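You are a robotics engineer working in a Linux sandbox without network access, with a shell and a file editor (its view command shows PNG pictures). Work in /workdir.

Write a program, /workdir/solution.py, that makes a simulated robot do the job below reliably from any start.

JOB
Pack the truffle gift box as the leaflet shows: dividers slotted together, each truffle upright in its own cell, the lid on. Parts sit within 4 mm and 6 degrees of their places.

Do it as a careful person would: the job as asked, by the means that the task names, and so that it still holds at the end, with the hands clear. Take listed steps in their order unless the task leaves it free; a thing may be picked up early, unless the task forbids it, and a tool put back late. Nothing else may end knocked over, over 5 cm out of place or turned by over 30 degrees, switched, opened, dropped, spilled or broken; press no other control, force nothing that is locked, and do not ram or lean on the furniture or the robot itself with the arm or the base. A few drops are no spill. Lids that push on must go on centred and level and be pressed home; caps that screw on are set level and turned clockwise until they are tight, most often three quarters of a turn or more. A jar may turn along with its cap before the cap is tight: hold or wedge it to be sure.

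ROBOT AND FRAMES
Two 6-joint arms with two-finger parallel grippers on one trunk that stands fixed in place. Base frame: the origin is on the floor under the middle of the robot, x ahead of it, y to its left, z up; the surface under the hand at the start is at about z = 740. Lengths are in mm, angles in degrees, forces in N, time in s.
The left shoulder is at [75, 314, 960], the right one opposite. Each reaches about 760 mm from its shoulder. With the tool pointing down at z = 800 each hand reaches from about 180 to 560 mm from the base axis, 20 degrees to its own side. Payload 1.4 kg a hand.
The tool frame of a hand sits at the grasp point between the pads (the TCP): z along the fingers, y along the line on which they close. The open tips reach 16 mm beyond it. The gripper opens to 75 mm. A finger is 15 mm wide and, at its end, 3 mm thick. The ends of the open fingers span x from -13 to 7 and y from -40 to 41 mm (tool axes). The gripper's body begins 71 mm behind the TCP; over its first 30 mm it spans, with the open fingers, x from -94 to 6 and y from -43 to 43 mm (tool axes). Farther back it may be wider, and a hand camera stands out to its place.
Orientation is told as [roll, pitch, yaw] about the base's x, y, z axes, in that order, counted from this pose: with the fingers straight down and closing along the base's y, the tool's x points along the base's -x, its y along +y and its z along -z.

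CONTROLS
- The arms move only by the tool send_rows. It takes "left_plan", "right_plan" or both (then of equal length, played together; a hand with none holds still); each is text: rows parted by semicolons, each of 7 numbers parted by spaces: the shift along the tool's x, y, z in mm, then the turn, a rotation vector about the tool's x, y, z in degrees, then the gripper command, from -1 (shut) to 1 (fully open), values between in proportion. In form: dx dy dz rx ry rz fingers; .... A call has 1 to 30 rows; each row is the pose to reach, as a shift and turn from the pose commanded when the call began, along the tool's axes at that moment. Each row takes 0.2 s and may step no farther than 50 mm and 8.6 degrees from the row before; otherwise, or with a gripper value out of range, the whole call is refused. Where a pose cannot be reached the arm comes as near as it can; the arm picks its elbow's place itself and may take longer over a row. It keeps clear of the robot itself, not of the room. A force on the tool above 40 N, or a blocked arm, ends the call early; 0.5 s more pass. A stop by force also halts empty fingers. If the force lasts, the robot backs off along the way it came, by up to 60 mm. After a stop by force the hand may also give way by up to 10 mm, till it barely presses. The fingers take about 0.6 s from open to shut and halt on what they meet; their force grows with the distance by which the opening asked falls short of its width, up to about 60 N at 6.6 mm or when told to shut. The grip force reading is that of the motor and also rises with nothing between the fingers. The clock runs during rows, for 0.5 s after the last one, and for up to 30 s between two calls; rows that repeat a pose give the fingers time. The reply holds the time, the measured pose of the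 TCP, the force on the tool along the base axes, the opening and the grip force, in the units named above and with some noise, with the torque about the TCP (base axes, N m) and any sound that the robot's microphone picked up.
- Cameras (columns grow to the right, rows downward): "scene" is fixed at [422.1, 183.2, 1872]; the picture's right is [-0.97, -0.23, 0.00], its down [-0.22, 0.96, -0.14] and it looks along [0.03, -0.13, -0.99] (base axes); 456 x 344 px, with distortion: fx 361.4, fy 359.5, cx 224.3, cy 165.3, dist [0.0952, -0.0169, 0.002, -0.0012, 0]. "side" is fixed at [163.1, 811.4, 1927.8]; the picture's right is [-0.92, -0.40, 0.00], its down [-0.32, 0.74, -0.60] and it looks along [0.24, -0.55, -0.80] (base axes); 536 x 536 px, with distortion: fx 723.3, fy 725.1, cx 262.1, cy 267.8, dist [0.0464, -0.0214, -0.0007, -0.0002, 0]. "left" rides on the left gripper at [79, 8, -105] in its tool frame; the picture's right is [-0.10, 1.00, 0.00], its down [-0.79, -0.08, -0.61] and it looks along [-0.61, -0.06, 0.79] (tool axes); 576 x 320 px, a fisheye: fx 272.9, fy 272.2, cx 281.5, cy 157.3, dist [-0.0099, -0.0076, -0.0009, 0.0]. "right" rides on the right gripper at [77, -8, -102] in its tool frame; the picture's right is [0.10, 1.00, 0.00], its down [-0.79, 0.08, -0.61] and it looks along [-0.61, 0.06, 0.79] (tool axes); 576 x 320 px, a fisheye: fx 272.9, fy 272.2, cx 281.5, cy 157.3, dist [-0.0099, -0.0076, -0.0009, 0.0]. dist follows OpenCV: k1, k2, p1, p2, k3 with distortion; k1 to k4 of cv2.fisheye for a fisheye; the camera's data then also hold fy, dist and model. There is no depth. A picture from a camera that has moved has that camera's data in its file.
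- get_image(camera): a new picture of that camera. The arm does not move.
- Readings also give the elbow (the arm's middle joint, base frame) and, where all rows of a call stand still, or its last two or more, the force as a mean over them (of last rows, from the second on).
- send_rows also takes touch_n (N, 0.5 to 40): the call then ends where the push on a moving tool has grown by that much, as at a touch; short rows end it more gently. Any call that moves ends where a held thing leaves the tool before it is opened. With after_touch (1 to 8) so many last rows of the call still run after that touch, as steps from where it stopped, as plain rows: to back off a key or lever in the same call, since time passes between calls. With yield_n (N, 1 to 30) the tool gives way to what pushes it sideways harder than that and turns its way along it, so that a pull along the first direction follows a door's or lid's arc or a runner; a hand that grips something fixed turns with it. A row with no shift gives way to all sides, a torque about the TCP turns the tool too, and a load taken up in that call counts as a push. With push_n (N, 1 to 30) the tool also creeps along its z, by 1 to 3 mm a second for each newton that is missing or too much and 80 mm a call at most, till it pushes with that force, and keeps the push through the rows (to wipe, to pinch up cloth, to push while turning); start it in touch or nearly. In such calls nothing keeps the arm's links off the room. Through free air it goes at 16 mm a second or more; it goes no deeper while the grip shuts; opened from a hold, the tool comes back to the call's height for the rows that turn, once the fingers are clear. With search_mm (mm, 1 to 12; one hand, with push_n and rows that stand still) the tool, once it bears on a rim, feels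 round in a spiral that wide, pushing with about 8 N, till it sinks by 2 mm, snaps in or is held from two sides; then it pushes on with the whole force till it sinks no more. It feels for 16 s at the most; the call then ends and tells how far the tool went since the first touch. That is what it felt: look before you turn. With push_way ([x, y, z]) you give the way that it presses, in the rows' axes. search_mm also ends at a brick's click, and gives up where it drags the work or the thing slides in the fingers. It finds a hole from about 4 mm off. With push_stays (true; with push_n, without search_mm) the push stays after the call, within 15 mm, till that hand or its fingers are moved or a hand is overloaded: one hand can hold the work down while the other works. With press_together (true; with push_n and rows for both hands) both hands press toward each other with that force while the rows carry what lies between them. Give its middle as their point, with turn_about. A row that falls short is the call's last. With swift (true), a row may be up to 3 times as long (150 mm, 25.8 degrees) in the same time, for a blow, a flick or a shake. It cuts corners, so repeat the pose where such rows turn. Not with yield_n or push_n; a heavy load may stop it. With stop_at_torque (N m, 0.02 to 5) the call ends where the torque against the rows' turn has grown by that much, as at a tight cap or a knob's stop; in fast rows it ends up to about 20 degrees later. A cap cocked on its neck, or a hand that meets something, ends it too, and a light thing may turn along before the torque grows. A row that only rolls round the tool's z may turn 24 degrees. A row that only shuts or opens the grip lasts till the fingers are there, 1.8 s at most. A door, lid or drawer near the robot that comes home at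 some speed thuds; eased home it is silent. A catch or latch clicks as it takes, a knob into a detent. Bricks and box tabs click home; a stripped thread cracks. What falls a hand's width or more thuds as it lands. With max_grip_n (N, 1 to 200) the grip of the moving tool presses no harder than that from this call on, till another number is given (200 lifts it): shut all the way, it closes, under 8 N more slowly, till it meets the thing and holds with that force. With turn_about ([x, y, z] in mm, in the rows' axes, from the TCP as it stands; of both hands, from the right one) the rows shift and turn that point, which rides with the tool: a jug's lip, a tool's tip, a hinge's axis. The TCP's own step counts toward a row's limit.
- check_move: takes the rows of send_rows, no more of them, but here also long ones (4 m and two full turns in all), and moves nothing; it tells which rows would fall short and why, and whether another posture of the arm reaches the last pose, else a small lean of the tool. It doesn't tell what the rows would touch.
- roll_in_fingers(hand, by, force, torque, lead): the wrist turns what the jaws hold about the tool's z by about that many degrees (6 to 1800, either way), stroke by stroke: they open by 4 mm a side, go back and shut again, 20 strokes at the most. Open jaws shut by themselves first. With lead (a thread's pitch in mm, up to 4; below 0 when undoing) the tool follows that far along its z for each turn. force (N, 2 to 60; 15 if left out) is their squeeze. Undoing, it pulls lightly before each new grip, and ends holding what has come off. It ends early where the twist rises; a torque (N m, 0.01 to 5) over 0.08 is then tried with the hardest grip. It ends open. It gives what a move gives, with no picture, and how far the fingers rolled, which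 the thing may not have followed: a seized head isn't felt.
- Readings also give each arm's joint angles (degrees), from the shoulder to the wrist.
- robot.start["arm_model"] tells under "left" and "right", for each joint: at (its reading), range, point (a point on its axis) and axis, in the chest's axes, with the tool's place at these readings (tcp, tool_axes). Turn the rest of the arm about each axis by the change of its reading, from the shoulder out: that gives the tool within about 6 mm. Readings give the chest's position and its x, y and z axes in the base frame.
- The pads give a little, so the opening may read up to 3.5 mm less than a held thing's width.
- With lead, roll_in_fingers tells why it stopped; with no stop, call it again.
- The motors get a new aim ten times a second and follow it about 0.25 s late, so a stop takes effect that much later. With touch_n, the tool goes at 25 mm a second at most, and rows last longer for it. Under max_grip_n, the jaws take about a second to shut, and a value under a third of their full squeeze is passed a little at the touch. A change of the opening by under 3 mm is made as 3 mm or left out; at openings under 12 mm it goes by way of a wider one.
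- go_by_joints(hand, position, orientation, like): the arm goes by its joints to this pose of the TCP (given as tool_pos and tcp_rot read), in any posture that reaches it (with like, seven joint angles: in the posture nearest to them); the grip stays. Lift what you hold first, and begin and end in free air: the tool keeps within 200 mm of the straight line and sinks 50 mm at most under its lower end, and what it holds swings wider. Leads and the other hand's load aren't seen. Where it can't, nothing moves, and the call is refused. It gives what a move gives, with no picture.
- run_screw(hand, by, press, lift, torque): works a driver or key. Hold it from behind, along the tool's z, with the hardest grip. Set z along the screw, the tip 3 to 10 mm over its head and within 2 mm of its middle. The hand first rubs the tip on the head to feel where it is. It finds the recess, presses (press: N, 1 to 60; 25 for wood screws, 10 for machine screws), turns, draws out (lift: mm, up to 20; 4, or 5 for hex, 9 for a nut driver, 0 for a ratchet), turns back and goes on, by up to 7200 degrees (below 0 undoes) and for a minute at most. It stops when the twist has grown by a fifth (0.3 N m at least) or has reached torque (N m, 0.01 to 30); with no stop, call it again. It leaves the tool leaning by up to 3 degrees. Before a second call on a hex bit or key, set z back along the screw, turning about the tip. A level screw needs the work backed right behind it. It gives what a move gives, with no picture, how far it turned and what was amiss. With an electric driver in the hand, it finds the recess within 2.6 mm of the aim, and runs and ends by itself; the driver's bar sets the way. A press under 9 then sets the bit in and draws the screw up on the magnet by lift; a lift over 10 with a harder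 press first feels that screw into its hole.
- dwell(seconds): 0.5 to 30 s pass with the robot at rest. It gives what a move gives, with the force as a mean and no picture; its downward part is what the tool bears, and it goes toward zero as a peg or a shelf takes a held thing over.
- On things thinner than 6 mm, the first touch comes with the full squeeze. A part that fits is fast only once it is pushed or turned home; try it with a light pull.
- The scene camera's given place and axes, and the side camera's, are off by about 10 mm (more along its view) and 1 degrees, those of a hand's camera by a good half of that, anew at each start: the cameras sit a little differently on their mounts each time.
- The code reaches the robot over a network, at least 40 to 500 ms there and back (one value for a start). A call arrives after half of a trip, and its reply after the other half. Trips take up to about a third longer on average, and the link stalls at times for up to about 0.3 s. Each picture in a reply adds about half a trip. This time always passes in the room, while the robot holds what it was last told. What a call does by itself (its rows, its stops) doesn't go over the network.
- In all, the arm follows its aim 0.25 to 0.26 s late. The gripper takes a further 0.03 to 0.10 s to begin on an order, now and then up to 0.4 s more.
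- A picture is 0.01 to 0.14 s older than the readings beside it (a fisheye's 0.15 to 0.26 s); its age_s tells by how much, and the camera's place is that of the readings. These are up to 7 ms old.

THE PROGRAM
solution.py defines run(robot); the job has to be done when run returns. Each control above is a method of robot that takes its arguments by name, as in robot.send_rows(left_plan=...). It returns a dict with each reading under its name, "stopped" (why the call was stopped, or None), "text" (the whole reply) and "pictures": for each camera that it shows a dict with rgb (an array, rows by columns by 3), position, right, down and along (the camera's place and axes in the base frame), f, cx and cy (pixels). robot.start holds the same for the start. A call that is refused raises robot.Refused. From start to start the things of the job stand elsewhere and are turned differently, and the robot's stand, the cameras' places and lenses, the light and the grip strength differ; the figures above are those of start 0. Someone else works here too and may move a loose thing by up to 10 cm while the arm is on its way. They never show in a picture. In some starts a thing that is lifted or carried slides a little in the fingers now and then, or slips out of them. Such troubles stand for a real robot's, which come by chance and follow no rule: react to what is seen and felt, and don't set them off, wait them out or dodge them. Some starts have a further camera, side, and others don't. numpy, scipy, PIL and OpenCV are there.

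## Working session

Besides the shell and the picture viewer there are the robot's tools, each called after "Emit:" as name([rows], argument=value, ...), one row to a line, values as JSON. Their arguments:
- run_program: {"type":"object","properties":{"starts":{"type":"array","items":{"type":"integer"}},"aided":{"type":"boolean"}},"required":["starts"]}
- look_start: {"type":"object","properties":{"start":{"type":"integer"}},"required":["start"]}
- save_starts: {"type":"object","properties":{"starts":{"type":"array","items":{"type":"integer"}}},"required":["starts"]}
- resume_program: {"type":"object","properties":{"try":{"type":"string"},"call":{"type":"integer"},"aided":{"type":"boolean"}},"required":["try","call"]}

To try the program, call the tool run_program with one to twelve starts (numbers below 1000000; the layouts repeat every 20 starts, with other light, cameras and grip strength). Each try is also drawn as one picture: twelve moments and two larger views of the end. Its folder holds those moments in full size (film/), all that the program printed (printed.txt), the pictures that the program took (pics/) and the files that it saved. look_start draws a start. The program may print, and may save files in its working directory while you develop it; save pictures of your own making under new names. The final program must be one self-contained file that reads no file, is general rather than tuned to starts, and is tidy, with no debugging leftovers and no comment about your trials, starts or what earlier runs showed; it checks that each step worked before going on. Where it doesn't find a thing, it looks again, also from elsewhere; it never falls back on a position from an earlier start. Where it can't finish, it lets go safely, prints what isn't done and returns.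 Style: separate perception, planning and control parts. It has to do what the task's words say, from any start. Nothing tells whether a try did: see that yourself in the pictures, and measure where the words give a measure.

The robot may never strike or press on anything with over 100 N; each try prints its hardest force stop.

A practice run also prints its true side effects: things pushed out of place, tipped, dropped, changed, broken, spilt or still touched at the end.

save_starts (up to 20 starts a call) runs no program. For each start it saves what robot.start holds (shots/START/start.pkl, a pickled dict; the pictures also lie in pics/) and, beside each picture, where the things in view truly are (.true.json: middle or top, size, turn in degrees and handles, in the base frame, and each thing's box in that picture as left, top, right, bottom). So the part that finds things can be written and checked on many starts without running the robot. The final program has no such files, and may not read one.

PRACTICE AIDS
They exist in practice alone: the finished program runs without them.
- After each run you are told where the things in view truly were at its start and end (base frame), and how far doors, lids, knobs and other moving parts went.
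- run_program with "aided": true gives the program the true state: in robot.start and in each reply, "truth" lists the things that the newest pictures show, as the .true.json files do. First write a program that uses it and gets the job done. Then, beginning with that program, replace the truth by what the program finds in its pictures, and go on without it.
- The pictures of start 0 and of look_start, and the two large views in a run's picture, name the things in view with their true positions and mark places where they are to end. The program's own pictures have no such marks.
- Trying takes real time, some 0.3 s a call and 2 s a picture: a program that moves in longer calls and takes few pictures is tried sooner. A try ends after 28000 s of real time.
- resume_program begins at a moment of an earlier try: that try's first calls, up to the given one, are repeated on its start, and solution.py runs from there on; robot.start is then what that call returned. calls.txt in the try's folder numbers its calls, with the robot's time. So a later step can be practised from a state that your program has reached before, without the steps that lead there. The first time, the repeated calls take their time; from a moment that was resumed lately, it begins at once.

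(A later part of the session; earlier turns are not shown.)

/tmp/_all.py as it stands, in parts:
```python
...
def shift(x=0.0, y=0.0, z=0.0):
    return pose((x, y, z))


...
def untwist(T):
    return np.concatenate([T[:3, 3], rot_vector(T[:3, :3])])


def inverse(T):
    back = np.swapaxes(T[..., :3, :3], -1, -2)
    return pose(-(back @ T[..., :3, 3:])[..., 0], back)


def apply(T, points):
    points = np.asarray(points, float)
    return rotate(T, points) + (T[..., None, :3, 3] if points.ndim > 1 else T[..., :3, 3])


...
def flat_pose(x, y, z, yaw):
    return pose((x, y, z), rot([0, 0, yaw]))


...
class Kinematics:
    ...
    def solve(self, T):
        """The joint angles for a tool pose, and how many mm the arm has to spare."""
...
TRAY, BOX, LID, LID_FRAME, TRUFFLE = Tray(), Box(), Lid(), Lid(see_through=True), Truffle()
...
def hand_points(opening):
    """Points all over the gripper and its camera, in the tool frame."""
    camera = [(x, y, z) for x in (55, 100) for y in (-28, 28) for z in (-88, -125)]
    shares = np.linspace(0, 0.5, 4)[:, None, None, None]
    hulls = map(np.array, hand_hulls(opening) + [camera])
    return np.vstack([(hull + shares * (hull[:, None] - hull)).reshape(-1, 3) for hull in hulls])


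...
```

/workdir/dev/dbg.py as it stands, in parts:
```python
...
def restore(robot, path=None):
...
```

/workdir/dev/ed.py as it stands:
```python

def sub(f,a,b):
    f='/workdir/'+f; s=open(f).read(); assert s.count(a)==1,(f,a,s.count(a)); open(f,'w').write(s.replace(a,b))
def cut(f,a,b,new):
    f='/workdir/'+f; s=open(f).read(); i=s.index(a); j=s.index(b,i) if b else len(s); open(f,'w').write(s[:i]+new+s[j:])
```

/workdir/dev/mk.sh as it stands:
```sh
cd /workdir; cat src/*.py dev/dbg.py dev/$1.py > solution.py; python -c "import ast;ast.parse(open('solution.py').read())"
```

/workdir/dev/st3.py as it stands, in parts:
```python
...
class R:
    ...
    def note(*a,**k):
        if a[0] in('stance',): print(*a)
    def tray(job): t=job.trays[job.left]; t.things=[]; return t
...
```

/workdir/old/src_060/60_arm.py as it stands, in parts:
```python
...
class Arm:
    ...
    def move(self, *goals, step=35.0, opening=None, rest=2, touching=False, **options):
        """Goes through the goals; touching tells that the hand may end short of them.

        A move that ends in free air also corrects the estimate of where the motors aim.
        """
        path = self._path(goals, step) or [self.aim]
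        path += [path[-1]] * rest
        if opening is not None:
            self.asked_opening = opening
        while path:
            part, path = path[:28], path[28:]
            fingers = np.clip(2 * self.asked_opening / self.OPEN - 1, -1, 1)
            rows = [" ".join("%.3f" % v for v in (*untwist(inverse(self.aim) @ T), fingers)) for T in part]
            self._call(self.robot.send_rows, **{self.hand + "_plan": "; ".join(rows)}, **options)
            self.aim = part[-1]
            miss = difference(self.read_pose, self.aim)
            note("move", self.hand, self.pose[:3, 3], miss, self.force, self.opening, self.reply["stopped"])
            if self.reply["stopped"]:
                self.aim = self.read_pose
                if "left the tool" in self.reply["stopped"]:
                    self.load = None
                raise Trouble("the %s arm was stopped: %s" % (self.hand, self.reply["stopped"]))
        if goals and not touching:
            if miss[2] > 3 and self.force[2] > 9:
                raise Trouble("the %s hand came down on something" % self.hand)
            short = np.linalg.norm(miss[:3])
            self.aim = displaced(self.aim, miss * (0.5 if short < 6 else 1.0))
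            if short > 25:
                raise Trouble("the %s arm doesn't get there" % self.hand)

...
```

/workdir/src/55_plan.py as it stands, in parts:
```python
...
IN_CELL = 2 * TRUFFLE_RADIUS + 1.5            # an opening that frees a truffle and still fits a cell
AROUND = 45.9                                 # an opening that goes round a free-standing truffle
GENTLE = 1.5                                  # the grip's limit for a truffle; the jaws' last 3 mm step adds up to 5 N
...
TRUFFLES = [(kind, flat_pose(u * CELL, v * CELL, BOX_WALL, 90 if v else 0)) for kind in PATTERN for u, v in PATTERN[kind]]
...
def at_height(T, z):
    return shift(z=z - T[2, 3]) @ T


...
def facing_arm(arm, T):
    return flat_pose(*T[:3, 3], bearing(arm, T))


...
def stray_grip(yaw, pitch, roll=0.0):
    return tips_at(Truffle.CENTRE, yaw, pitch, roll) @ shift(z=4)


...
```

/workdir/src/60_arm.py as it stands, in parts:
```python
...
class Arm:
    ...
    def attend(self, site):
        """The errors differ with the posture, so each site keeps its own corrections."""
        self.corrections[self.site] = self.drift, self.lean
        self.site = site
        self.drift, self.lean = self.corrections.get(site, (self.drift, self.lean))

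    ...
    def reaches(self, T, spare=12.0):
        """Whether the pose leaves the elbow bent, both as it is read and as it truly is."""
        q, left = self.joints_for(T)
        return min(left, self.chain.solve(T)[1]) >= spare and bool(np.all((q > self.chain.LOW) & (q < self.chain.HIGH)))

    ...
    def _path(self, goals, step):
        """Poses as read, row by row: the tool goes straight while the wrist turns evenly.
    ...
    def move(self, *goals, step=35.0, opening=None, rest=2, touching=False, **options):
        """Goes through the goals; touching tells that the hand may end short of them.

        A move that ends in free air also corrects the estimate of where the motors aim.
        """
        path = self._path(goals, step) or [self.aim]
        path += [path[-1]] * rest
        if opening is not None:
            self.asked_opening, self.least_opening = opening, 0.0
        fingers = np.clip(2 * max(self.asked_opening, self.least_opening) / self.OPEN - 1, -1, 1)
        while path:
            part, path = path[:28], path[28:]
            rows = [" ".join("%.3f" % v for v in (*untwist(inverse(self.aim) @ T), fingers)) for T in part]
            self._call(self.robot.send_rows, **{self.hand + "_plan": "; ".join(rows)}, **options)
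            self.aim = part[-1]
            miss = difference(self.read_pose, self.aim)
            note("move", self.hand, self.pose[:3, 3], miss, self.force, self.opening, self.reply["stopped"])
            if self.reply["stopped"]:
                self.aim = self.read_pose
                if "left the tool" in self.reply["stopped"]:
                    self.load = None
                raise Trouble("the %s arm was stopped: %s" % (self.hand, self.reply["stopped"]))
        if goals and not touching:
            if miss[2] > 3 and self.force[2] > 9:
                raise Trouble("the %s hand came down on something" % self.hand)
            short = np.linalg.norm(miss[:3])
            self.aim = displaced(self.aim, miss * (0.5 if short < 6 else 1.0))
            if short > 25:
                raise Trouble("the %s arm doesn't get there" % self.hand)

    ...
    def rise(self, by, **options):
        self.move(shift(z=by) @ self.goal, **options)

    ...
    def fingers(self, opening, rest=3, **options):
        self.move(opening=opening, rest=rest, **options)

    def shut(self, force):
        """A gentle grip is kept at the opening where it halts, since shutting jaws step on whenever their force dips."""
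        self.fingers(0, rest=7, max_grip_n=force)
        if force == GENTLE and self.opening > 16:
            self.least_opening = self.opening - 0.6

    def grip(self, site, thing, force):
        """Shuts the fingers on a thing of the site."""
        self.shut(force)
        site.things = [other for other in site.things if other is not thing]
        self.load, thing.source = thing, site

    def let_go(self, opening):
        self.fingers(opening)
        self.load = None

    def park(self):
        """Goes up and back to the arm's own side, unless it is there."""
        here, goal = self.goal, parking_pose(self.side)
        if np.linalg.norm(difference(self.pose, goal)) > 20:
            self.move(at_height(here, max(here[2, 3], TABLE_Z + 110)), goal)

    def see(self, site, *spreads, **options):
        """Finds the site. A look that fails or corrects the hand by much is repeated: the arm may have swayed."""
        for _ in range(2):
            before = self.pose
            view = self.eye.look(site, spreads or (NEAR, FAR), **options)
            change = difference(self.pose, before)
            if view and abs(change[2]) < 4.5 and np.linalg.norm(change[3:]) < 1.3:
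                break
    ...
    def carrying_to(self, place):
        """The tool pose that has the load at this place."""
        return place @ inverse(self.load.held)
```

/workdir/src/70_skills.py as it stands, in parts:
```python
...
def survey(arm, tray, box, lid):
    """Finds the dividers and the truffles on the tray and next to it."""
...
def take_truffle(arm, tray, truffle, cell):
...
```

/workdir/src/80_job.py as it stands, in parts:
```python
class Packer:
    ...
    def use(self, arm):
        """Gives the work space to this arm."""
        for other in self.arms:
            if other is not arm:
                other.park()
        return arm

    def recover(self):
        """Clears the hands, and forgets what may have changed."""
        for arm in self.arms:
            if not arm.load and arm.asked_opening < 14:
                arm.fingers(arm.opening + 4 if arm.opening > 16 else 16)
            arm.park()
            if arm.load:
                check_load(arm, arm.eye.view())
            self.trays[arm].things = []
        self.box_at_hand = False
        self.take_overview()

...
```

Emit:
resume_program(try="062_start6033", call=265)

```text
start 6033: the program ran to its end; ended at 846 s after 148 calls; force stops 0; side effects: none; picture: runs/073_start6033/film.png
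truly, at the start (base frame, mm): gift box middle [558.0, 17.0, 759.0], turned -55.0 degrees; long divider middle [658.0, 350.0, 759.0], turned -90.0 degrees; long divider middle [698.0, 350.0, 759.0], turned -90.0 degrees; short divider middle [448.0, -275.0, 759.0], turned -90.0 degrees; short divider middle [483.0, -275.0, 759.0], turned -90.0 degrees; short divider middle [518.0, -275.0, 759.0], turned -90.0 degrees; carob truffle middle [468.0, 437.0, 763.0], turned -90.0 degrees; carob truffle middle [468.0, 379.0, 763.0], turned -90.0 degrees; carob truffle middle [468.0, 321.0, 763.0], turned -90.0 degrees; carob truffle middle [468.0, 263.0, 763.0], turned -90.0 degrees; coconut truffle middle [528.0, 437.0, 763.0], turned -90.0 degrees; coconut truffle middle [528.0, 379.0, 763.0], turned -90.0 degrees; coconut truffle middle [528.0, 321.0, 763.0], turned -90.0 degrees; coconut truffle middle [528.0, 263.0, 763.0], turned -90.0 degrees; raspberry truffle middle [588.0, 437.0, 763.0], turned -90.0 degrees; raspberry truffle middle [588.0, 379.0, 763.0], turned -90.0 degrees
truly, at the end (base frame, mm): gift box middle [409.0, 21.0, 759.0], turned -89.0 degrees; long divider middle [431.0, 22.0, 756.0], turned -89.0 degrees; long divider middle [389.0, 21.0, 756.0], turned -89.0 degrees; short divider middle [409.0, 22.0, 756.0], turned -179.0 degrees; short divider middle [411.0, -21.0, 756.0], turned -180.0 degrees; short divider middle [410.0, 63.0, 756.0], turned -179.0 degrees; carob truffle middle [330.0, 436.0, 763.0], turned -93.0 degrees; carob truffle middle [327.0, 378.0, 763.0], turned -93.0 degrees; carob truffle middle [325.0, 320.0, 763.0], turned -93.0 degrees; carob truffle middle [322.0, 262.0, 763.0], turned -93.0 degrees; coconut truffle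 middle [390.0, 433.0, 763.0], turned -93.0 degrees; coconut truffle middle [387.0, 375.0, 763.0], turned -93.0 degrees; coconut truffle middle [384.0, 317.0, 763.0], turned -93.0 degrees; coconut truffle middle [382.0, 259.0, 763.0], turned -92.0 degrees; raspberry truffle middle [450.0, 430.0, 763.0], turned -93.0 degrees; raspberry truffle middle [447.0, 372.0, 763.0], turned -93.0 degrees
resumed /workdir/runs/062_start6033/cp_18.pkl
opening 45.9 45.9>[27.0]>27.7 45.9>[27.8]>26.7 45.9>[28.3]>26.7 45.9>[31.0]>29.7
opening 45.0 44.9>[27.0]>25.7 44.9>[27.8]>25.7 44.9>[28.3]>28.7 44.9>[31.0]>31.7
opening 44.0 43.9>[27.0]>27.7 43.9>[27.8]>27.7 43.9>[28.3]>27.7 43.9>[31.0]>30.7
closing limited 45.9 43.9>[27.0]>25.7 46.5>[27.8]>28.7 44.9>[28.3]>29.0 44.6>[31.0]>31.7
closing limited 45.0 44.9>[27.0]>26.1 43.6>[27.8]>25.7 44.9>[28.3]>27.1 43.6>[31.0]>30.7
closing limited 44.0 41.9>[27.0]>27.1 43.9>[27.8]>27.7 41.9>[28.3]>28.7 41.9>[31.0]>29.0
closing direct 45.9 45.9>[27.0]>26.7 45.9>[27.8]>26.7 45.5>[28.3]>26.7 45.9>[31.0]>30.0
closing direct 45.0 44.9>[27.0]>27.1 44.9>[27.8]>29.0 45.5>[28.3]>29.4 44.9>[31.0]>29.0
closing direct 44.0 43.9>[27.0]>25.1 43.9>[27.8]>25.7 44.6>[28.3]>28.4 43.9>[31.0]>31.7
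30.0:29.7>[27.2]>25.7 30.0:29.7>[27.8]>26.7 30.5:30.7>[27.2]>26.7 30.5:30.7>[27.8]>27.7 31.1:30.7>[27.2]>26.7 31.1:30.7>[27.8]>26.7 31.6:31.7>[27.2]>27.7 31.6:31.7>[27.8]>27.7 32.5:32.7>[27.2]>25.7 32.5:32.7>[27.8]>26.7 33.5:33.7>[27.2]>26.7 33.5:33.7>[27.8]>26.7
[0.0]
```

```bash
cd /workdir; grep -n "fingers(\|opening=\|\.shut(\|\.grip(\|let_go(\|GENTLE\|least_opening" src/70_skills.py src/80_job.py src/55_plan.py | cut -c1-170; sed -n 1,84p src/60_arm.py
```

```text
src/70_skills.py:11:            arm.fingers(opening)
src/70_skills.py:23:            arm.move(viewpoint(arm, site.pose, ahead, aside, height, yaw, 20), opening=Arm.OPEN)
src/70_skills.py:34:            arm.move(shift(z=height) @ site.pose @ grip, opening=opening)
src/70_skills.py:49:    arm.fingers(2.5, rest=4)
src/70_skills.py:52:    arm.fingers(min(opening, 20))
src/70_skills.py:61:        arm.move(viewpoint(arm, box.pose, ahead, aside, height, yaw), opening=Arm.OPEN)
src/70_skills.py:74:        arm.move(viewpoint(arm, site.pose @ spot, ahead, aside, height + spot[2, 3], yaw), opening=Arm.OPEN)
src/70_skills.py:114:            arm.move(shift(z=height) @ site.pose @ thing.place @ grip, opening=opening)
src/70_skills.py:155:        arm.move(viewpoint(arm, tray.pose, -125, 0, 130), opening=Arm.OPEN)
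src/70_skills.py:186:    if arm.least_opening and arm.grip_force < 0.6:
src/70_skills.py:187:        arm.shut(GENTLE)
src/70_skills.py:214:    arm.let_go(arm.opening + 8)
src/70_skills.py:231:    arm.grip(site, card, 30)
src/70_skills.py:245:    arm.grip(site, card, 4)
src/70_skills.py:266:        taker.shut(30)
src/70_skills.py:267:    taker.grip(air, card, 30)
src/70_skills.py:269:    giver.let_go(ASTRIDE)
src/70_skills.py:298:    arm.fingers(0, rest=2, max_grip_n=60)
src/70_skills.py:332:    arm.fingers(12)
src/70_skills.py:334:    arm.shut(30)
src/70_skills.py:366:    arm.let_go(16)
src/70_skills.py:389:    arm.grip(tray, truffle, GENTLE)
src/70_skills.py:420:    arm.let_go(IN_CELL)
src/70_skills.py:424:    arm.fingers(IN_CELL - 5, rest=2)
src/70_skills.py:437:    arm.move(at_height(arm.goal, max(arm.goal[2, 3], TABLE_Z + 80)), box.pose @ shift(z=40) @ tool, opening=IN_CELL)
src/70_skills.py:441:        arm.fingers(opening, rest=5, max_grip_n=GENTLE)
src/70_skills.py:442:    arm.fingers(opening + 7)
src/70_skills.py:452:        arm.move(viewpoint(arm, box.pose, *stance), opening=Arm.OPEN)
src/70_skills.py:464:    arm.move(at_height(arm.goal, max(arm.goal[2, 3], TABLE_Z + 110)), shift(z=75) @ spot.pose @ grip, opening=AROUND - 3)
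src/70_skills.py:470:    arm.grip(site, truffle, GENTLE)
src/70_skills.py:480:    arm.move(at_height(arm.goal, max(arm.goal[2, 3], TABLE_Z + 80)), box.pose @ shift(z=45) @ tool, opening=IN_CELL)
src/70_skills.py:485:    arm.grip(box, truffle, GENTLE)
src/70_skills.py:521:    arm.grip(site, lid, 45)
src/70_skills.py:530:    arm.move(watching_pose(arm, box), opening=Arm.OPEN)
src/70_skills.py:536:    arm.move(at_height(arm.goal, max(arm.goal[2, 3], TABLE_Z + 105)), lidding_pose(box), opening=Arm.OPEN)
src/70_skills.py:596:    arm.let_go(48)
src/80_job.py:73:                arm.fingers(arm.opening + 4 if arm.opening > 16 else 16)
src/80_job.py:281:                arm.let_go(max(arm.opening + 3, 16) if arm.asked_opening < 14 else arm.asked_opening)
src/55_plan.py:14:GENTLE = 1.5                                  # the grip's limit for a truffle; the jaws' last 3 mm step adds up to 5 N


# ======================================================================
# Control
# ======================================================================

class Trouble(Exception):
    """A step that could not be done."""


class Arm:
    """One arm. Callers give true poses; the readings differ from them by errors that the eye finds."""

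    OPEN = 74.8
    least_opening = 0.0

    def __init__(self, robot, hand):
        self.robot, self.hand = robot, hand
        self.side = 1 if hand == "left" else -1
        self.chain = Kinematics(self.side)
        self.set_errors(np.zeros(3), np.zeros(3))
        self._take(robot.start)
        self.aim = self.read_pose
        self.asked_opening = self.OPEN
        self.eye = Eye(robot, self)
        self.load = self.site = None

    def _take(self, reply):
        turned = Rotation.from_euler("xyz", reply[self.hand + "_tcp_rot"], degrees=True).as_matrix()
        self.read_pose = pose(reply[self.hand + "_tool_pos"], turned @ FINGERS_DOWN)
        self.opening = reply[self.hand + "_gripper_width"]
        self.force, self.grip_force = np.array(reply[self.hand + "_ft_force"]), reply[self.hand + "_grip_force"]
        self.reply = reply

    def _call(self, control, **arguments):
        try:
            self._take(control(**arguments))
        except self.robot.Refused as refusal:
            raise Trouble("the %s arm refused: %s" % (self.hand, refusal))

    def set_errors(self, wrist, drift):
        self.offsets = np.concatenate([np.zeros(3), wrist])
        self.drift, self.lean = np.array(drift, float), np.eye(3)
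        self.corrections = {}

    def attend(self, site):
        """The errors differ with the posture, so each site keeps its own corrections."""
        self.corrections[self.site] = self.drift, self.lean
        self.site = site
        self.drift, self.lean = self.corrections.get(site, (self.drift, self.lean))

    def correct(self, change):
        self.drift = self.drift + change[:3]
        self.lean = rot(change[3:]) @ self.lean

    def true_pose(self, read):
        T = self.chain.forward(self.chain.solve(read)[0] + self.offsets)
        return pose(T[:3, 3] + self.drift, self.lean @ T[:3, :3])

    def joints_for(self, T):
        q, spare = self.chain.solve(pose(T[:3, 3] - self.drift, self.lean.T @ T[:3, :3]))
        return q - self.offsets, spare

    def reaches(self, T, spare=12.0):
        """Whether the pose leaves the elbow bent, both as it is read and as it truly is."""
        q, left = self.joints_for(T)
        return min(left, self.chain.solve(T)[1]) >= spare and bool(np.all((q > self.chain.LOW) & (q < self.chain.HIGH)))

    @property
    def pose(self):
        return self.true_pose(self.read_pose)

    @property
    def goal(self):
        """Where the tool would be if nothing touched it."""
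        return self.true_pose(self.aim)

    def swing_to(self, goal):
        """A long move through free air, by the joints."""
        read = self.chain.forward(self.joints_for(goal)[0])
        angles = Rotation.from_matrix(read[:3, :3] @ FINGERS_DOWN).as_euler("xyz", degrees=True)
        self._call(self.robot.go_by_joints, hand=self.hand, position=read[:3, 3].tolist(), orientation=angles.tolist())
        self.aim = read if np.linalg.norm(difference(read, self.read_pose)) < 10 else self.read_pose
```

```bash
cd /workdir; python - <<'E'
exec(open('dev/ed.py').read())
f='src/60_arm.py'
sub(f,"    least_opening = 0.0\n","    pinching = False\n")
sub(f,"self.asked_opening, self.least_opening = opening, 0.0","self.asked_opening, self.pinching = opening, False")
sub(f,"2 * max(self.asked_opening, self.least_opening) / self.OPEN","2 * self.asked_opening / self.OPEN")
cut(f,"    def shut(self, force)","    def let_go",'''    def shut(self, force):
        self.fingers(0, rest=7, max_grip_n=force)

    def pinch(self):
        """Takes hold of a truffle, with short strokes to set openings.

        The jaws' least step is enough to dent it, so where the hold is too light they go back and close a little farther.
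        """
        if self.opening > PINCH + 3 * STROKE:
            self.fingers(PINCH + 2 * STROKE, rest=2, max_grip_n=200)
        for opening in PINCH - np.arange(6):
            self.fingers(opening + STROKE, rest=2, max_grip_n=200)
            self.fingers(opening)
            note("pinch", float(opening), self.opening, self.grip_force)
            if self.grip_force > 1.8:
                break
        self.pinching = True

    @property
    def closed(self):
        return self.pinching or self.asked_opening < 14

    def grip(self, site, thing, force=None):
        """Shuts the fingers on a thing of the site with this force; without one, pinches it."""
        self.shut(force) if force else self.pinch()
        site.things = [other for other in site.things if other is not thing]
        self.load, thing.source = thing, site

''')
sub(f,"        self.shut(force) if force else self.pinch()\n","        if force:\n            self.shut(force)\n        else:\n            self.pinch()\n")
sub(f,'miss, self.force, self.opening, self.reply["stopped"])','miss, self.force, self.grip_force, self.opening, self.reply["stopped"])')
f='src/70_skills.py'
sub(f,"    if arm.least_opening and arm.grip_force < 0.6:","    if arm.pinching and arm.grip_force < 0.6:")
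sub(f,"arm.grip(tray, truffle, GENTLE)","arm.grip(tray, truffle)")
sub(f,"arm.grip(site, truffle, GENTLE)","arm.grip(site, truffle)")
sub(f,"arm.grip(box, truffle, GENTLE)","arm.grip(box, truffle)")
sub(f,"    arm.fingers(opening + 7)\n","    arm.fingers(opening + 7, max_grip_n=200)\n")
f='src/80_job.py'
sub(f,"if not arm.load and arm.asked_opening < 14:","if not arm.load and arm.closed:")
sub(f,"if arm.asked_opening < 14 else","if arm.closed else")
f='src/55_plan.py'
sub(f,"GENTLE = 1.5                                  # the grip's limit for a truffle; the jaws' last 3 mm step adds up to 5 N\n",
"PINCH = 27.6                                  # an opening at which the pads hold a truffle with about 3 N\nSTROKE = 3.3                                  # just over the least step that the jaws make\nGENTLE = 1.5                                  # the grip's limit where the jaws feel their way to a truffle\n")
sub(f,"AROUND = 45.9 ","AROUND = 45.0 ")
E
cat > dev/e28.py <<'E'


def main(robot):
    job = restore(robot); arm, box = job.left, job.box; tray = job.trays[arm]
    job.use(arm); arm.attend(tray); said = False
    for pitch in (38, 20, 0, -22):
        for y in (190, 273, 350, 430):
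            line = ''
            for x in range(250, 400, 15):
                T = facing_arm(arm, flat_pose(x, y, 748, 0)) @ stray_grip(0, pitch)
                path = arm._path([at_height(T, 850), T], 200)[-30:]
                r = robot.check_move(left_plan='; '.join(' '.join('%.3f' % v for v in (*untwist(inverse(arm.aim) @ P), 0.2)) for P in path))
                ok = 'short' not in r['text'] or 'no row' in r['text'].lower()
                if not said and x == 295 and y == 273: print(r['text'][:600]); said = True
                if x == 385 and y == 350 and pitch == 20: print(r['text'][:300])
                line += ('.' if ok else 'X') if arm.reaches(T) else ('r' if ok else 'R')
            print(pitch, y, line)
    survey(arm, tray, box, job.lid)
    line = []
    def w(): return '%.1f/%.1f' % (arm.opening, arm.grip_force)
    _note = note
    def spy(tag, *a, **k):
        if tag == 'pinch': line.append('[%.1f]%s' % (a[0], w()))
        _note(tag, *a, **k)
    globals()['note'] = spy
    for k in range(3):
        for t in [t for t in sorted(tray.truffles, key=tray.distance) if t.shape is TRUFFLE]:
            line.clear()
            try:
                take_truffle(arm, tray, t, TRUFFLES[8][1])
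                arm.move(shift(-40, -60) @ arm.goal, arm.goal); line.append(w())
                arm.move(arm.carrying_to(tray.pose @ shift(z=2) @ t.place), step=12, touching=True)
                arm.let_go(AROUND); arm.rise(40, touching=True); tray.things.append(t)
            except Trouble as e:
                line.append(str(e)[-60:]); arm.load = None; arm.fingers(AROUND); arm.rise(60, touching=True)
            print(t.kind[:3], *line, end=' | ')
        print()
        survey(arm, tray, box, job.lid)
E
sh dev/mk.sh e28
```

```text
(no output)
```

Emit:
resume_program(try="062_start6033", call=265)

```text
start 6033: the program ran to its end; ended at 1254 s after 611 calls; force stops 0; side effects: none; picture: runs/074_start6033/film.png
truly, at the start (base frame, mm): gift box middle [558.0, 17.0, 759.0], turned -55.0 degrees; long divider middle [658.0, 350.0, 759.0], turned -90.0 degrees; long divider middle [698.0, 350.0, 759.0], turned -90.0 degrees; short divider middle [448.0, -275.0, 759.0], turned -90.0 degrees; short divider middle [483.0, -275.0, 759.0], turned -90.0 degrees; short divider middle [518.0, -275.0, 759.0], turned -90.0 degrees; carob truffle middle [468.0, 437.0, 763.0], turned -90.0 degrees; carob truffle middle [468.0, 379.0, 763.0], turned -90.0 degrees; carob truffle middle [468.0, 321.0, 763.0], turned -90.0 degrees; carob truffle middle [468.0, 263.0, 763.0], turned -90.0 degrees; coconut truffle middle [528.0, 437.0, 763.0], turned -90.0 degrees; coconut truffle middle [528.0, 379.0, 763.0], turned -90.0 degrees; coconut truffle middle [528.0, 321.0, 763.0], turned -90.0 degrees; coconut truffle middle [528.0, 263.0, 763.0], turned -90.0 degrees; raspberry truffle middle [588.0, 437.0, 763.0], turned -90.0 degrees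; raspberry truffle middle [588.0, 379.0, 763.0], turned -90.0 degrees
truly, at the end (base frame, mm): gift box middle [409.0, 21.0, 759.0], turned -89.0 degrees; long divider middle [431.0, 22.0, 756.0], turned -89.0 degrees; long divider middle [389.0, 21.0, 756.0], turned -89.0 degrees; short divider middle [409.0, 22.0, 756.0], turned -179.0 degrees; short divider middle [411.0, -21.0, 756.0], turned -180.0 degrees; short divider middle [410.0, 63.0, 756.0], turned -179.0 degrees; carob truffle middle [331.0, 433.0, 763.0], turned -93.0 degrees; carob truffle middle [328.0, 378.0, 763.0], turned -90.0 degrees; carob truffle middle [322.0, 320.0, 763.0], turned -94.0 degrees; carob truffle middle [323.0, 261.0, 763.0], turned -92.0 degrees; coconut truffle middle [387.0, 433.0, 763.0], turned -95.0 degrees; coconut truffle middle [476.0, 381.0, 763.0], turned -104.0 degrees; coconut truffle middle [380.0, 316.0, 763.0], turned -94.0 degrees; coconut truffle middle [380.0, 257.0, 763.0], turned -93.0 degrees; raspberry truffle middle [450.0, 428.0, 763.0], turned -91.0 degrees; raspberry truffle middle [445.0, 372.0, 763.0], turned -95.0 degrees
resumed /workdir/runs/062_start6033/cp_18.pkl
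38 190 RRXXX.....
left hand would fall short: row 8, 9 (row 8: the arm would meet the robot's body; short by 13.0 mm and 0.0 degrees; no clear posture reaches the last pose from here; it does with the tool turned by [3.0, 30.0, 1.0] degrees about the base axes)
38 273 RRRRXX....
38 350 RRRRXX....
38 430 RRXXX.....
20 190 XXXX......
20 273 XXXXX.....
every row is in reach
20 350 XXXXX.....
20 430 XXXX......
0 190 ..........
0 273 ..........
0 350 ..........
0 430 ..........
-22 190 ..........
-22 273 ..........
-22 350 ..........
-22 430 ..........
car [27.6]27.1/7.0 27.1/6.4 | car [27.6]27.1/6.4 27.1/6.5 | car [27.6]26.7/6.1 26.7/6.1 | car [27.6]28.1/2.8 28.1/2.6 | coc [27.6]28.1/2.9 28.1/3.5 | coc [27.6]27.1/7.5 27.1/7.2 | coc [27.6]26.7/5.6 26.7/6.3 | coc [27.6]28.1/2.6 28.1/2.9 | ras [27.6]27.1/6.9 27.1/7.3 | ras [27.6]27.1/7.0 27.1/7.2 | ras [27.6]26.7/6.2 26.7/6.0 | ras [27.6]28.1/2.7 28.1/1.9 | 
car ng left the tool; the commanded pose is now the measured one | car [27.6]27.1/6.9 27.1/6.6 | car [27.6]26.7/6.0 26.7/6.2 | car [27.6]28.1/2.8 28.1/3.4 | coc [27.6]27.1/7.0 27.1/6.6 | coc [27.6]27.1/7.1 27.1/6.8 | coc [27.6]27.1/7.4 27.1/7.3 | ras [27.6]27.1/7.5 27.1/7.5 | ras [27.6]27.1/6.6 27.1/6.5 | ras [27.6]26.7/6.1 26.7/6.1 | ras [27.6]28.1/2.0 28.1/2.3 | coc ng left the tool; the commanded pose is now the measured one | 
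car ng left the tool; the commanded pose is now the measured one | car [27.6]27.1/6.6 27.1/6.6 | car [27.6]26.7/7.1 26.7/6.0 | car [27.6]28.1/3.2 28.1/2.1 | coc [27.6]27.1/6.8 27.1/6.4 | coc [27.6]27.1/6.6 27.1/6.9 | coc [27.6]27.1/7.1 27.1/7.1 | ras ng left the tool; the commanded pose is now the measured one | ras ng left the tool; the commanded pose is now the measured one | ras [27.6]27.7/2.3 27.7/2.2 | ras [27.6]28.1/2.2 28.1/1.9 | coc [27.6]27.1/6.6 27.1/6.4 |
```

```bash
cd /workdir; r=runs/074_start6033; grep -A4 " reach " $r/notes.txt | awk '$3=="reach"{printf "\n%s dy%s:",$1,$6} $3=="move"{s=$0; sub(/ (None|stopped).*/,"",s); n=split(s,a," "); printf " %s/%s%s",a[n],a[n-1],($0~/stopped/)?"STOP":""}' | tr -d '\r' | head -40; grep " reach " $r/notes.txt | head -12
```

```text
436 dy0.03: 34.00/0.00 31.00/0.10 27.10/7.00
448 dy-1.53: 34.00/0.00 31.00/0.00 27.10/6.40
460 dy-0.84: 34.00/0.00 31.00/0.00 26.70/6.10
472 dy-1.14: 34.60/0.10 30.70/0.20 28.10/2.80
484 dy0.64: 34.30/0.00 31.40/0.10 28.10/2.90
497 dy0.97: 34.00/0.10 31.00/0.10 27.10/7.50
509 dy-0.74: 34.00/0.00 31.00/0.00 26.70/5.60
521 dy0.35: 34.60/0.10 30.70/0.10 28.10/2.60
533 dy0.15: 34.00/0.00 31.00/0.10 27.10/6.90
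545 dy-1.: 34.00/0.00 31.00/0.10 27.10/7.00
557 dy-0.89: 34.00/0.10 31.00/0.00 26.70/6.20
569 dy-0.61: 34.60/0.00 30.70/0.00 28.10/2.70
587 dy0.71: 34.00/0.00 31.00/0.00 27.10/7.00STOP 45.20/0.00
596 dy0.06: 34.00/0.20 31.00/0.10 27.10/6.90
608 dy-1.47: 34.00/0.00 31.00/0.00 26.70/6.00
620 dy-0.91: 34.60/0.10 30.70/0.20 28.10/2.80
632 dy1.5: 45.20/0.00
634 dy-0.5: 34.30/0.00 31.40/0.00 27.10/7.00
646 dy-1.79: 34.00/0.10 31.00/0.00 27.10/7.10
658 dy-0.13: 34.00/0.00 31.00/0.10 27.10/7.40
670 dy0.3: 34.00/0.00 31.00/0.00 27.10/7.50
682 dy0.47: 34.00/0.00 31.00/0.00 27.10/6.60
694 dy-2.2: 34.00/0.10 31.00/0.00 26.70/6.10
706 dy-0.44: 34.60/0.10 30.70/0.00 28.10/2.00
718 dy-1.68: 34.00/0.00 31.00/0.10 27.10/6.50STOP 45.20/0.10
733 dy1.17: 44.90/0.10
735 dy0.03: 34.00/0.00 31.00/0.10 27.10/5.90STOP 45.20/0.00
744 dy-1.16: 34.00/0.10 31.00/0.00 27.10/6.60
756 dy-0.81: 44.90/0.00
758 dy-0.73: 34.00/0.00 31.00/0.10 26.70/7.10
770 dy0.55: 34.60/0.00 30.70/0.10 28.10/3.20
782 dy-0.04: 34.00/0.00 31.00/0.00 27.10/6.80
794 dy-1.52: 34.00/0.00 31.00/0.20 27.10/6.60
806 dy0.59: 34.00/0.00 31.00/0.10 27.10/7.10
818 dy1.12: 34.00/0.00 31.00/0.00 27.10/6.10STOP 45.20/0.00
827 dy-0.32: 45.20/0.00
829 dy-0.32: 34.00/0.00 31.00/0.10 27.10/6.00STOP 45.20/0.10
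838 dy-1.29: 34.30/0.10 31.40/0.00 27.70/2.30
850 dy0.73: 34.60/0.00 30.70/0.20 28.10/2.20
 436   68 reach [-0.11 -0.37  0.03  0.08 -0.04 -0.3 ]
 448   89 reach [ 0.33 -1.53  0.39 -0.19 -0.19 -0.13]
 460  110 reach [ 1.46 -0.84  0.64  0.09 -0.2  -0.01]
 472  126 reach [ 0.68 -1.14  1.05 -0.02 -0.    0.29]
 484  142 reach [-0.77  0.16  0.64 -0.2   0.46 -0.38]
 497  159 reach [-0.07 -0.56  0.97  0.11  0.02  0.12]
 509  175 reach [ 0.17 -0.74  0.42 -0.03  0.17  0.09]
 521  192 reach [-1.18 -0.57  0.35 -0.01  0.16 -0.23]
 533  210 reach [-1.36  0.43  0.15 -0.04  0.2   0.32]
 545  226 reach [ 0.78 -1.    0.42  0.03  0.19  0.08]
 557  243 reach [ 0.4  -0.89  0.1  -0.01 -0.3  -0.15]
 569  259 reach [ 0.01 -0.61  0.61 -0.04 -0.11 -0.19]
```

```bash
cd /workdir; sed -n 121,150p src/70_skills.py; cat src/20_kin.py | head -22; cat > /tmp/q.py <<'E'
exec(open('/workdir/dev/lib.py').read())
M={(38,190):'XXXXX.....',(38,273):'XXXXXX....',(38,350):'XXXXXX....',(38,430):'XXXXX.....',(20,190):'XXXX......',(20,273):'XXXXX.....',(20,350):'XXXXX.....',(20,430):'XXXX......'}
class A: side=1
for zmax in (830,850,860):
    bad=[];good=[]
    for p in (38,20,0,-22):
        for y in (190,273,350,430):
            for k,x in enumerate(range(250,400,15)):
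                P=apply(facing_arm(A,flat_pose(x,y,748,0))@stray_grip(0,p),hand_points(45)); P=P[P[:,2]<zmax]
                r=np.hypot(P[:,0]-75,P[:,1]-314).min()
                (bad if M.get((p,y),'.'*10)[k]=='X' else good).append((round(r),p))
    print(zmax,sorted(bad)[-4:],sorted(good)[:6])
import re
for r in sorted(glob.glob('/workdir/runs/05[3]_*/notes.txt'))+sorted(glob.glob('/workdir/runs/062_*/notes.txt')):
    R=[np.hypot(int(x)-75,abs(int(y))-314) for l in open(r) if ' survey ' in l for k,x,y in re.findall(r"\('(car|coc|ras)', (-?\d+), (-?\d+)",l)]
    print(r.split('/')[-2][4:],int(min(R)),end='; ')
E
python /tmp/q.py
```

```text
def pull_tray(arm, tray, wanted):
    """Draws the tray near by a divider, till the hand can take all of them upright."""
    def reach_with(card, way, spare):
        return arm.reaches(shift(-way, 0, 60) @ tray.pose @ card.place @ card_pinch(card.shape), spare)

    cards = sorted((thing for thing in tray.things if isinstance(thing.shape, Divider)), key=tray.distance)
    for card in cards:
        card.place = facing_on(tray, card.place, -45 * arm.side)
    if reach_with(wanted, 0, 8):
        return
    way = next((way for way in range(0, 200, 10) if reach_with(cards[-1], way, 22)), None)
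    if way is None:
        raise Trouble("can't reach the " + wanted.kind)
    start = tray.pose @ cards[0].place
    hook = inverse(start) @ least_lean(arm, lambda roll: card_grip(start, depth=11, roll=roll * arm.side))
    aim_at(arm, tray, cards[0], hook, (70, 25), 18)
    start = tray.pose @ cards[0].place
    tray.home = tray.pose if tray.home is None else tray.home
    arm.move(start @ hook, step=15)
    # The wrist bends under the pull and would lift the card, so the path sinks.
    end = card_grip(shift(-way - 35, -8 * arm.side) @ start, depth=20)
    arm.move(shift(-30, 0, -8) @ start @ hook, end, step=10, touching=True)
    slack = shift(6) @ card_grip(flat_pose(*arm.pose[:2, 3], start[2, 3], heading(start)), depth=18)
    arm.move(slack, step=10, touching=True)
    tray.pose = shift(*(arm.pose[:2, 3] - start[:2, 3]) + (3, 0)) @ tray.pose
    arm.rise(45)
    arm.see(tray, (8, 3, 2, 0.5))
    note("pulled", tray.pose[:3, 3], heading(tray.pose), truth("long"))




class Kinematics:
    """The arm's chain: swing, shoulder, elbow, wrist pitch, wrist roll, tool spin."""

    UPPER, FORE, WRIST = 264.0, 252.24, 74.0
    TOOL = pose((-44.0, 0.0, -166.3), FINGERS_DOWN)
    LOW = np.array([-140.0, -80.0, 12.0, -250.0, -85.0, -115.0])
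    HIGH = np.array([140.0, 115.0, 158.0, -80.0, 85.0, 115.0])

    def __init__(self, side):
        self.root = np.array([60.0, 300.0 * side, 960.0])

    def frames(self, q):
        """The pose of each link at its joint, then that of the tool."""
        offsets = (self.root, (20, 0, 0), (0, 0, self.UPPER), (0, 0, self.FORE), (0, 0, -self.WRIST), (0, 0, 0))
        frames, T = [], np.eye(4)
        for k, (offset, axis) in enumerate(zip(offsets, JOINT_AXES)):
            T = T @ pose(offset, rot(q[..., k, None] * axis))
            frames.append(T)
        return frames + [T @ self.TOOL]
Traceback (most recent call last):
  File "/tmp/q.py", line 9, in <module>
    P=apply(facing_arm(A,flat_pose(x,y,748,0))@stray_grip(0,p),hand_points(45)); P=P[P[:,2]<zmax]
            ~~~~~~~~~~^^^^^^^^^^^^^^^^^^^^^^^^
  File "/tmp/_all.py", line 1468, in facing_arm
    return flat_pose(*T[:3, 3], bearing(arm, T))
                                ~~~~~~~^^^^^^^^
  File "/tmp/_all.py", line 1371, in bearing
    x, y = T[:2, 3] - arm.chain.root[:2]
                      ^^^^^^^^^
AttributeError: type object 'A' has no attribute 'chain'
```

```bash
cd /workdir; sed -i 's/^class A: side=1/class A: side=1; chain=Kinematics(1)/' /tmp/q.py; python - <<'E'
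s=open('/tmp/q.py').read()
s=s.replace("import re\n","""bad=[];good=[]
for p in (38,20,0,-22):
    for y in (190,273,350,430):
        for k,x in enumerate(range(250,400,15)):
            q=A.chain.solve(facing_arm(A,flat_pose(x,y,748,0))@stray_grip(0,p))[0]
            (bad if M.get((p,y),'.'*10)[k]=='X' else good).append((round(q[2]),p,*q[[1,3]].round()))
print('elbow bad',sorted(bad)[:6],'good',sorted(good)[-8:])
import re
""")
open('/tmp/q.py','w').write(s)
E
python /tmp/q.py | sed 's/np.float64//g'
```

```text
830 [(108, 20), (109, 20), (119, 20), (122, 20)] [(104, 38), (105, 38), (112, 38), (115, 38), (119, 38), (119, 38)]
850 [(102, 38), (103, 20), (112, 20), (116, 20)] [(104, 38), (105, 38), (112, 38), (115, 38), (116, 20), (116, 20)]
860 [(99, 38), (102, 38), (108, 20), (111, 20)] [(104, 38), (105, 38), (112, 20), (112, 20), (112, 38), (115, 38)]
elbow bad [(132, 20, (12.0), (-164.0)), (134, 20, (10.0), (-164.0)), (135, 20, (9.0), (-164.0)), (135, 20, (10.0), (-164.0)), (136, 20, (9.0), (-165.0)), (137, 20, (8.0), (-165.0))] good [(142, 38, (13.0), (-193.0)), (143, 38, (12.0), (-193.0)), (144, 38, (11.0), (-194.0)), (144, 38, (12.0), (-193.0)), (145, 38, (11.0), (-194.0)), (147, 38, (9.0), (-195.0)), (147, 38, (10.0), (-194.0)), (148, 38, (9.0), (-195.0))]
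start4000 391; start4010 392; start4011 390; start4012 391; start4013 396; start4014 356; start4015 386; start4016 396; start4017 391; start4018 386; start6020 264; start6033 395; start6035 387; 
```

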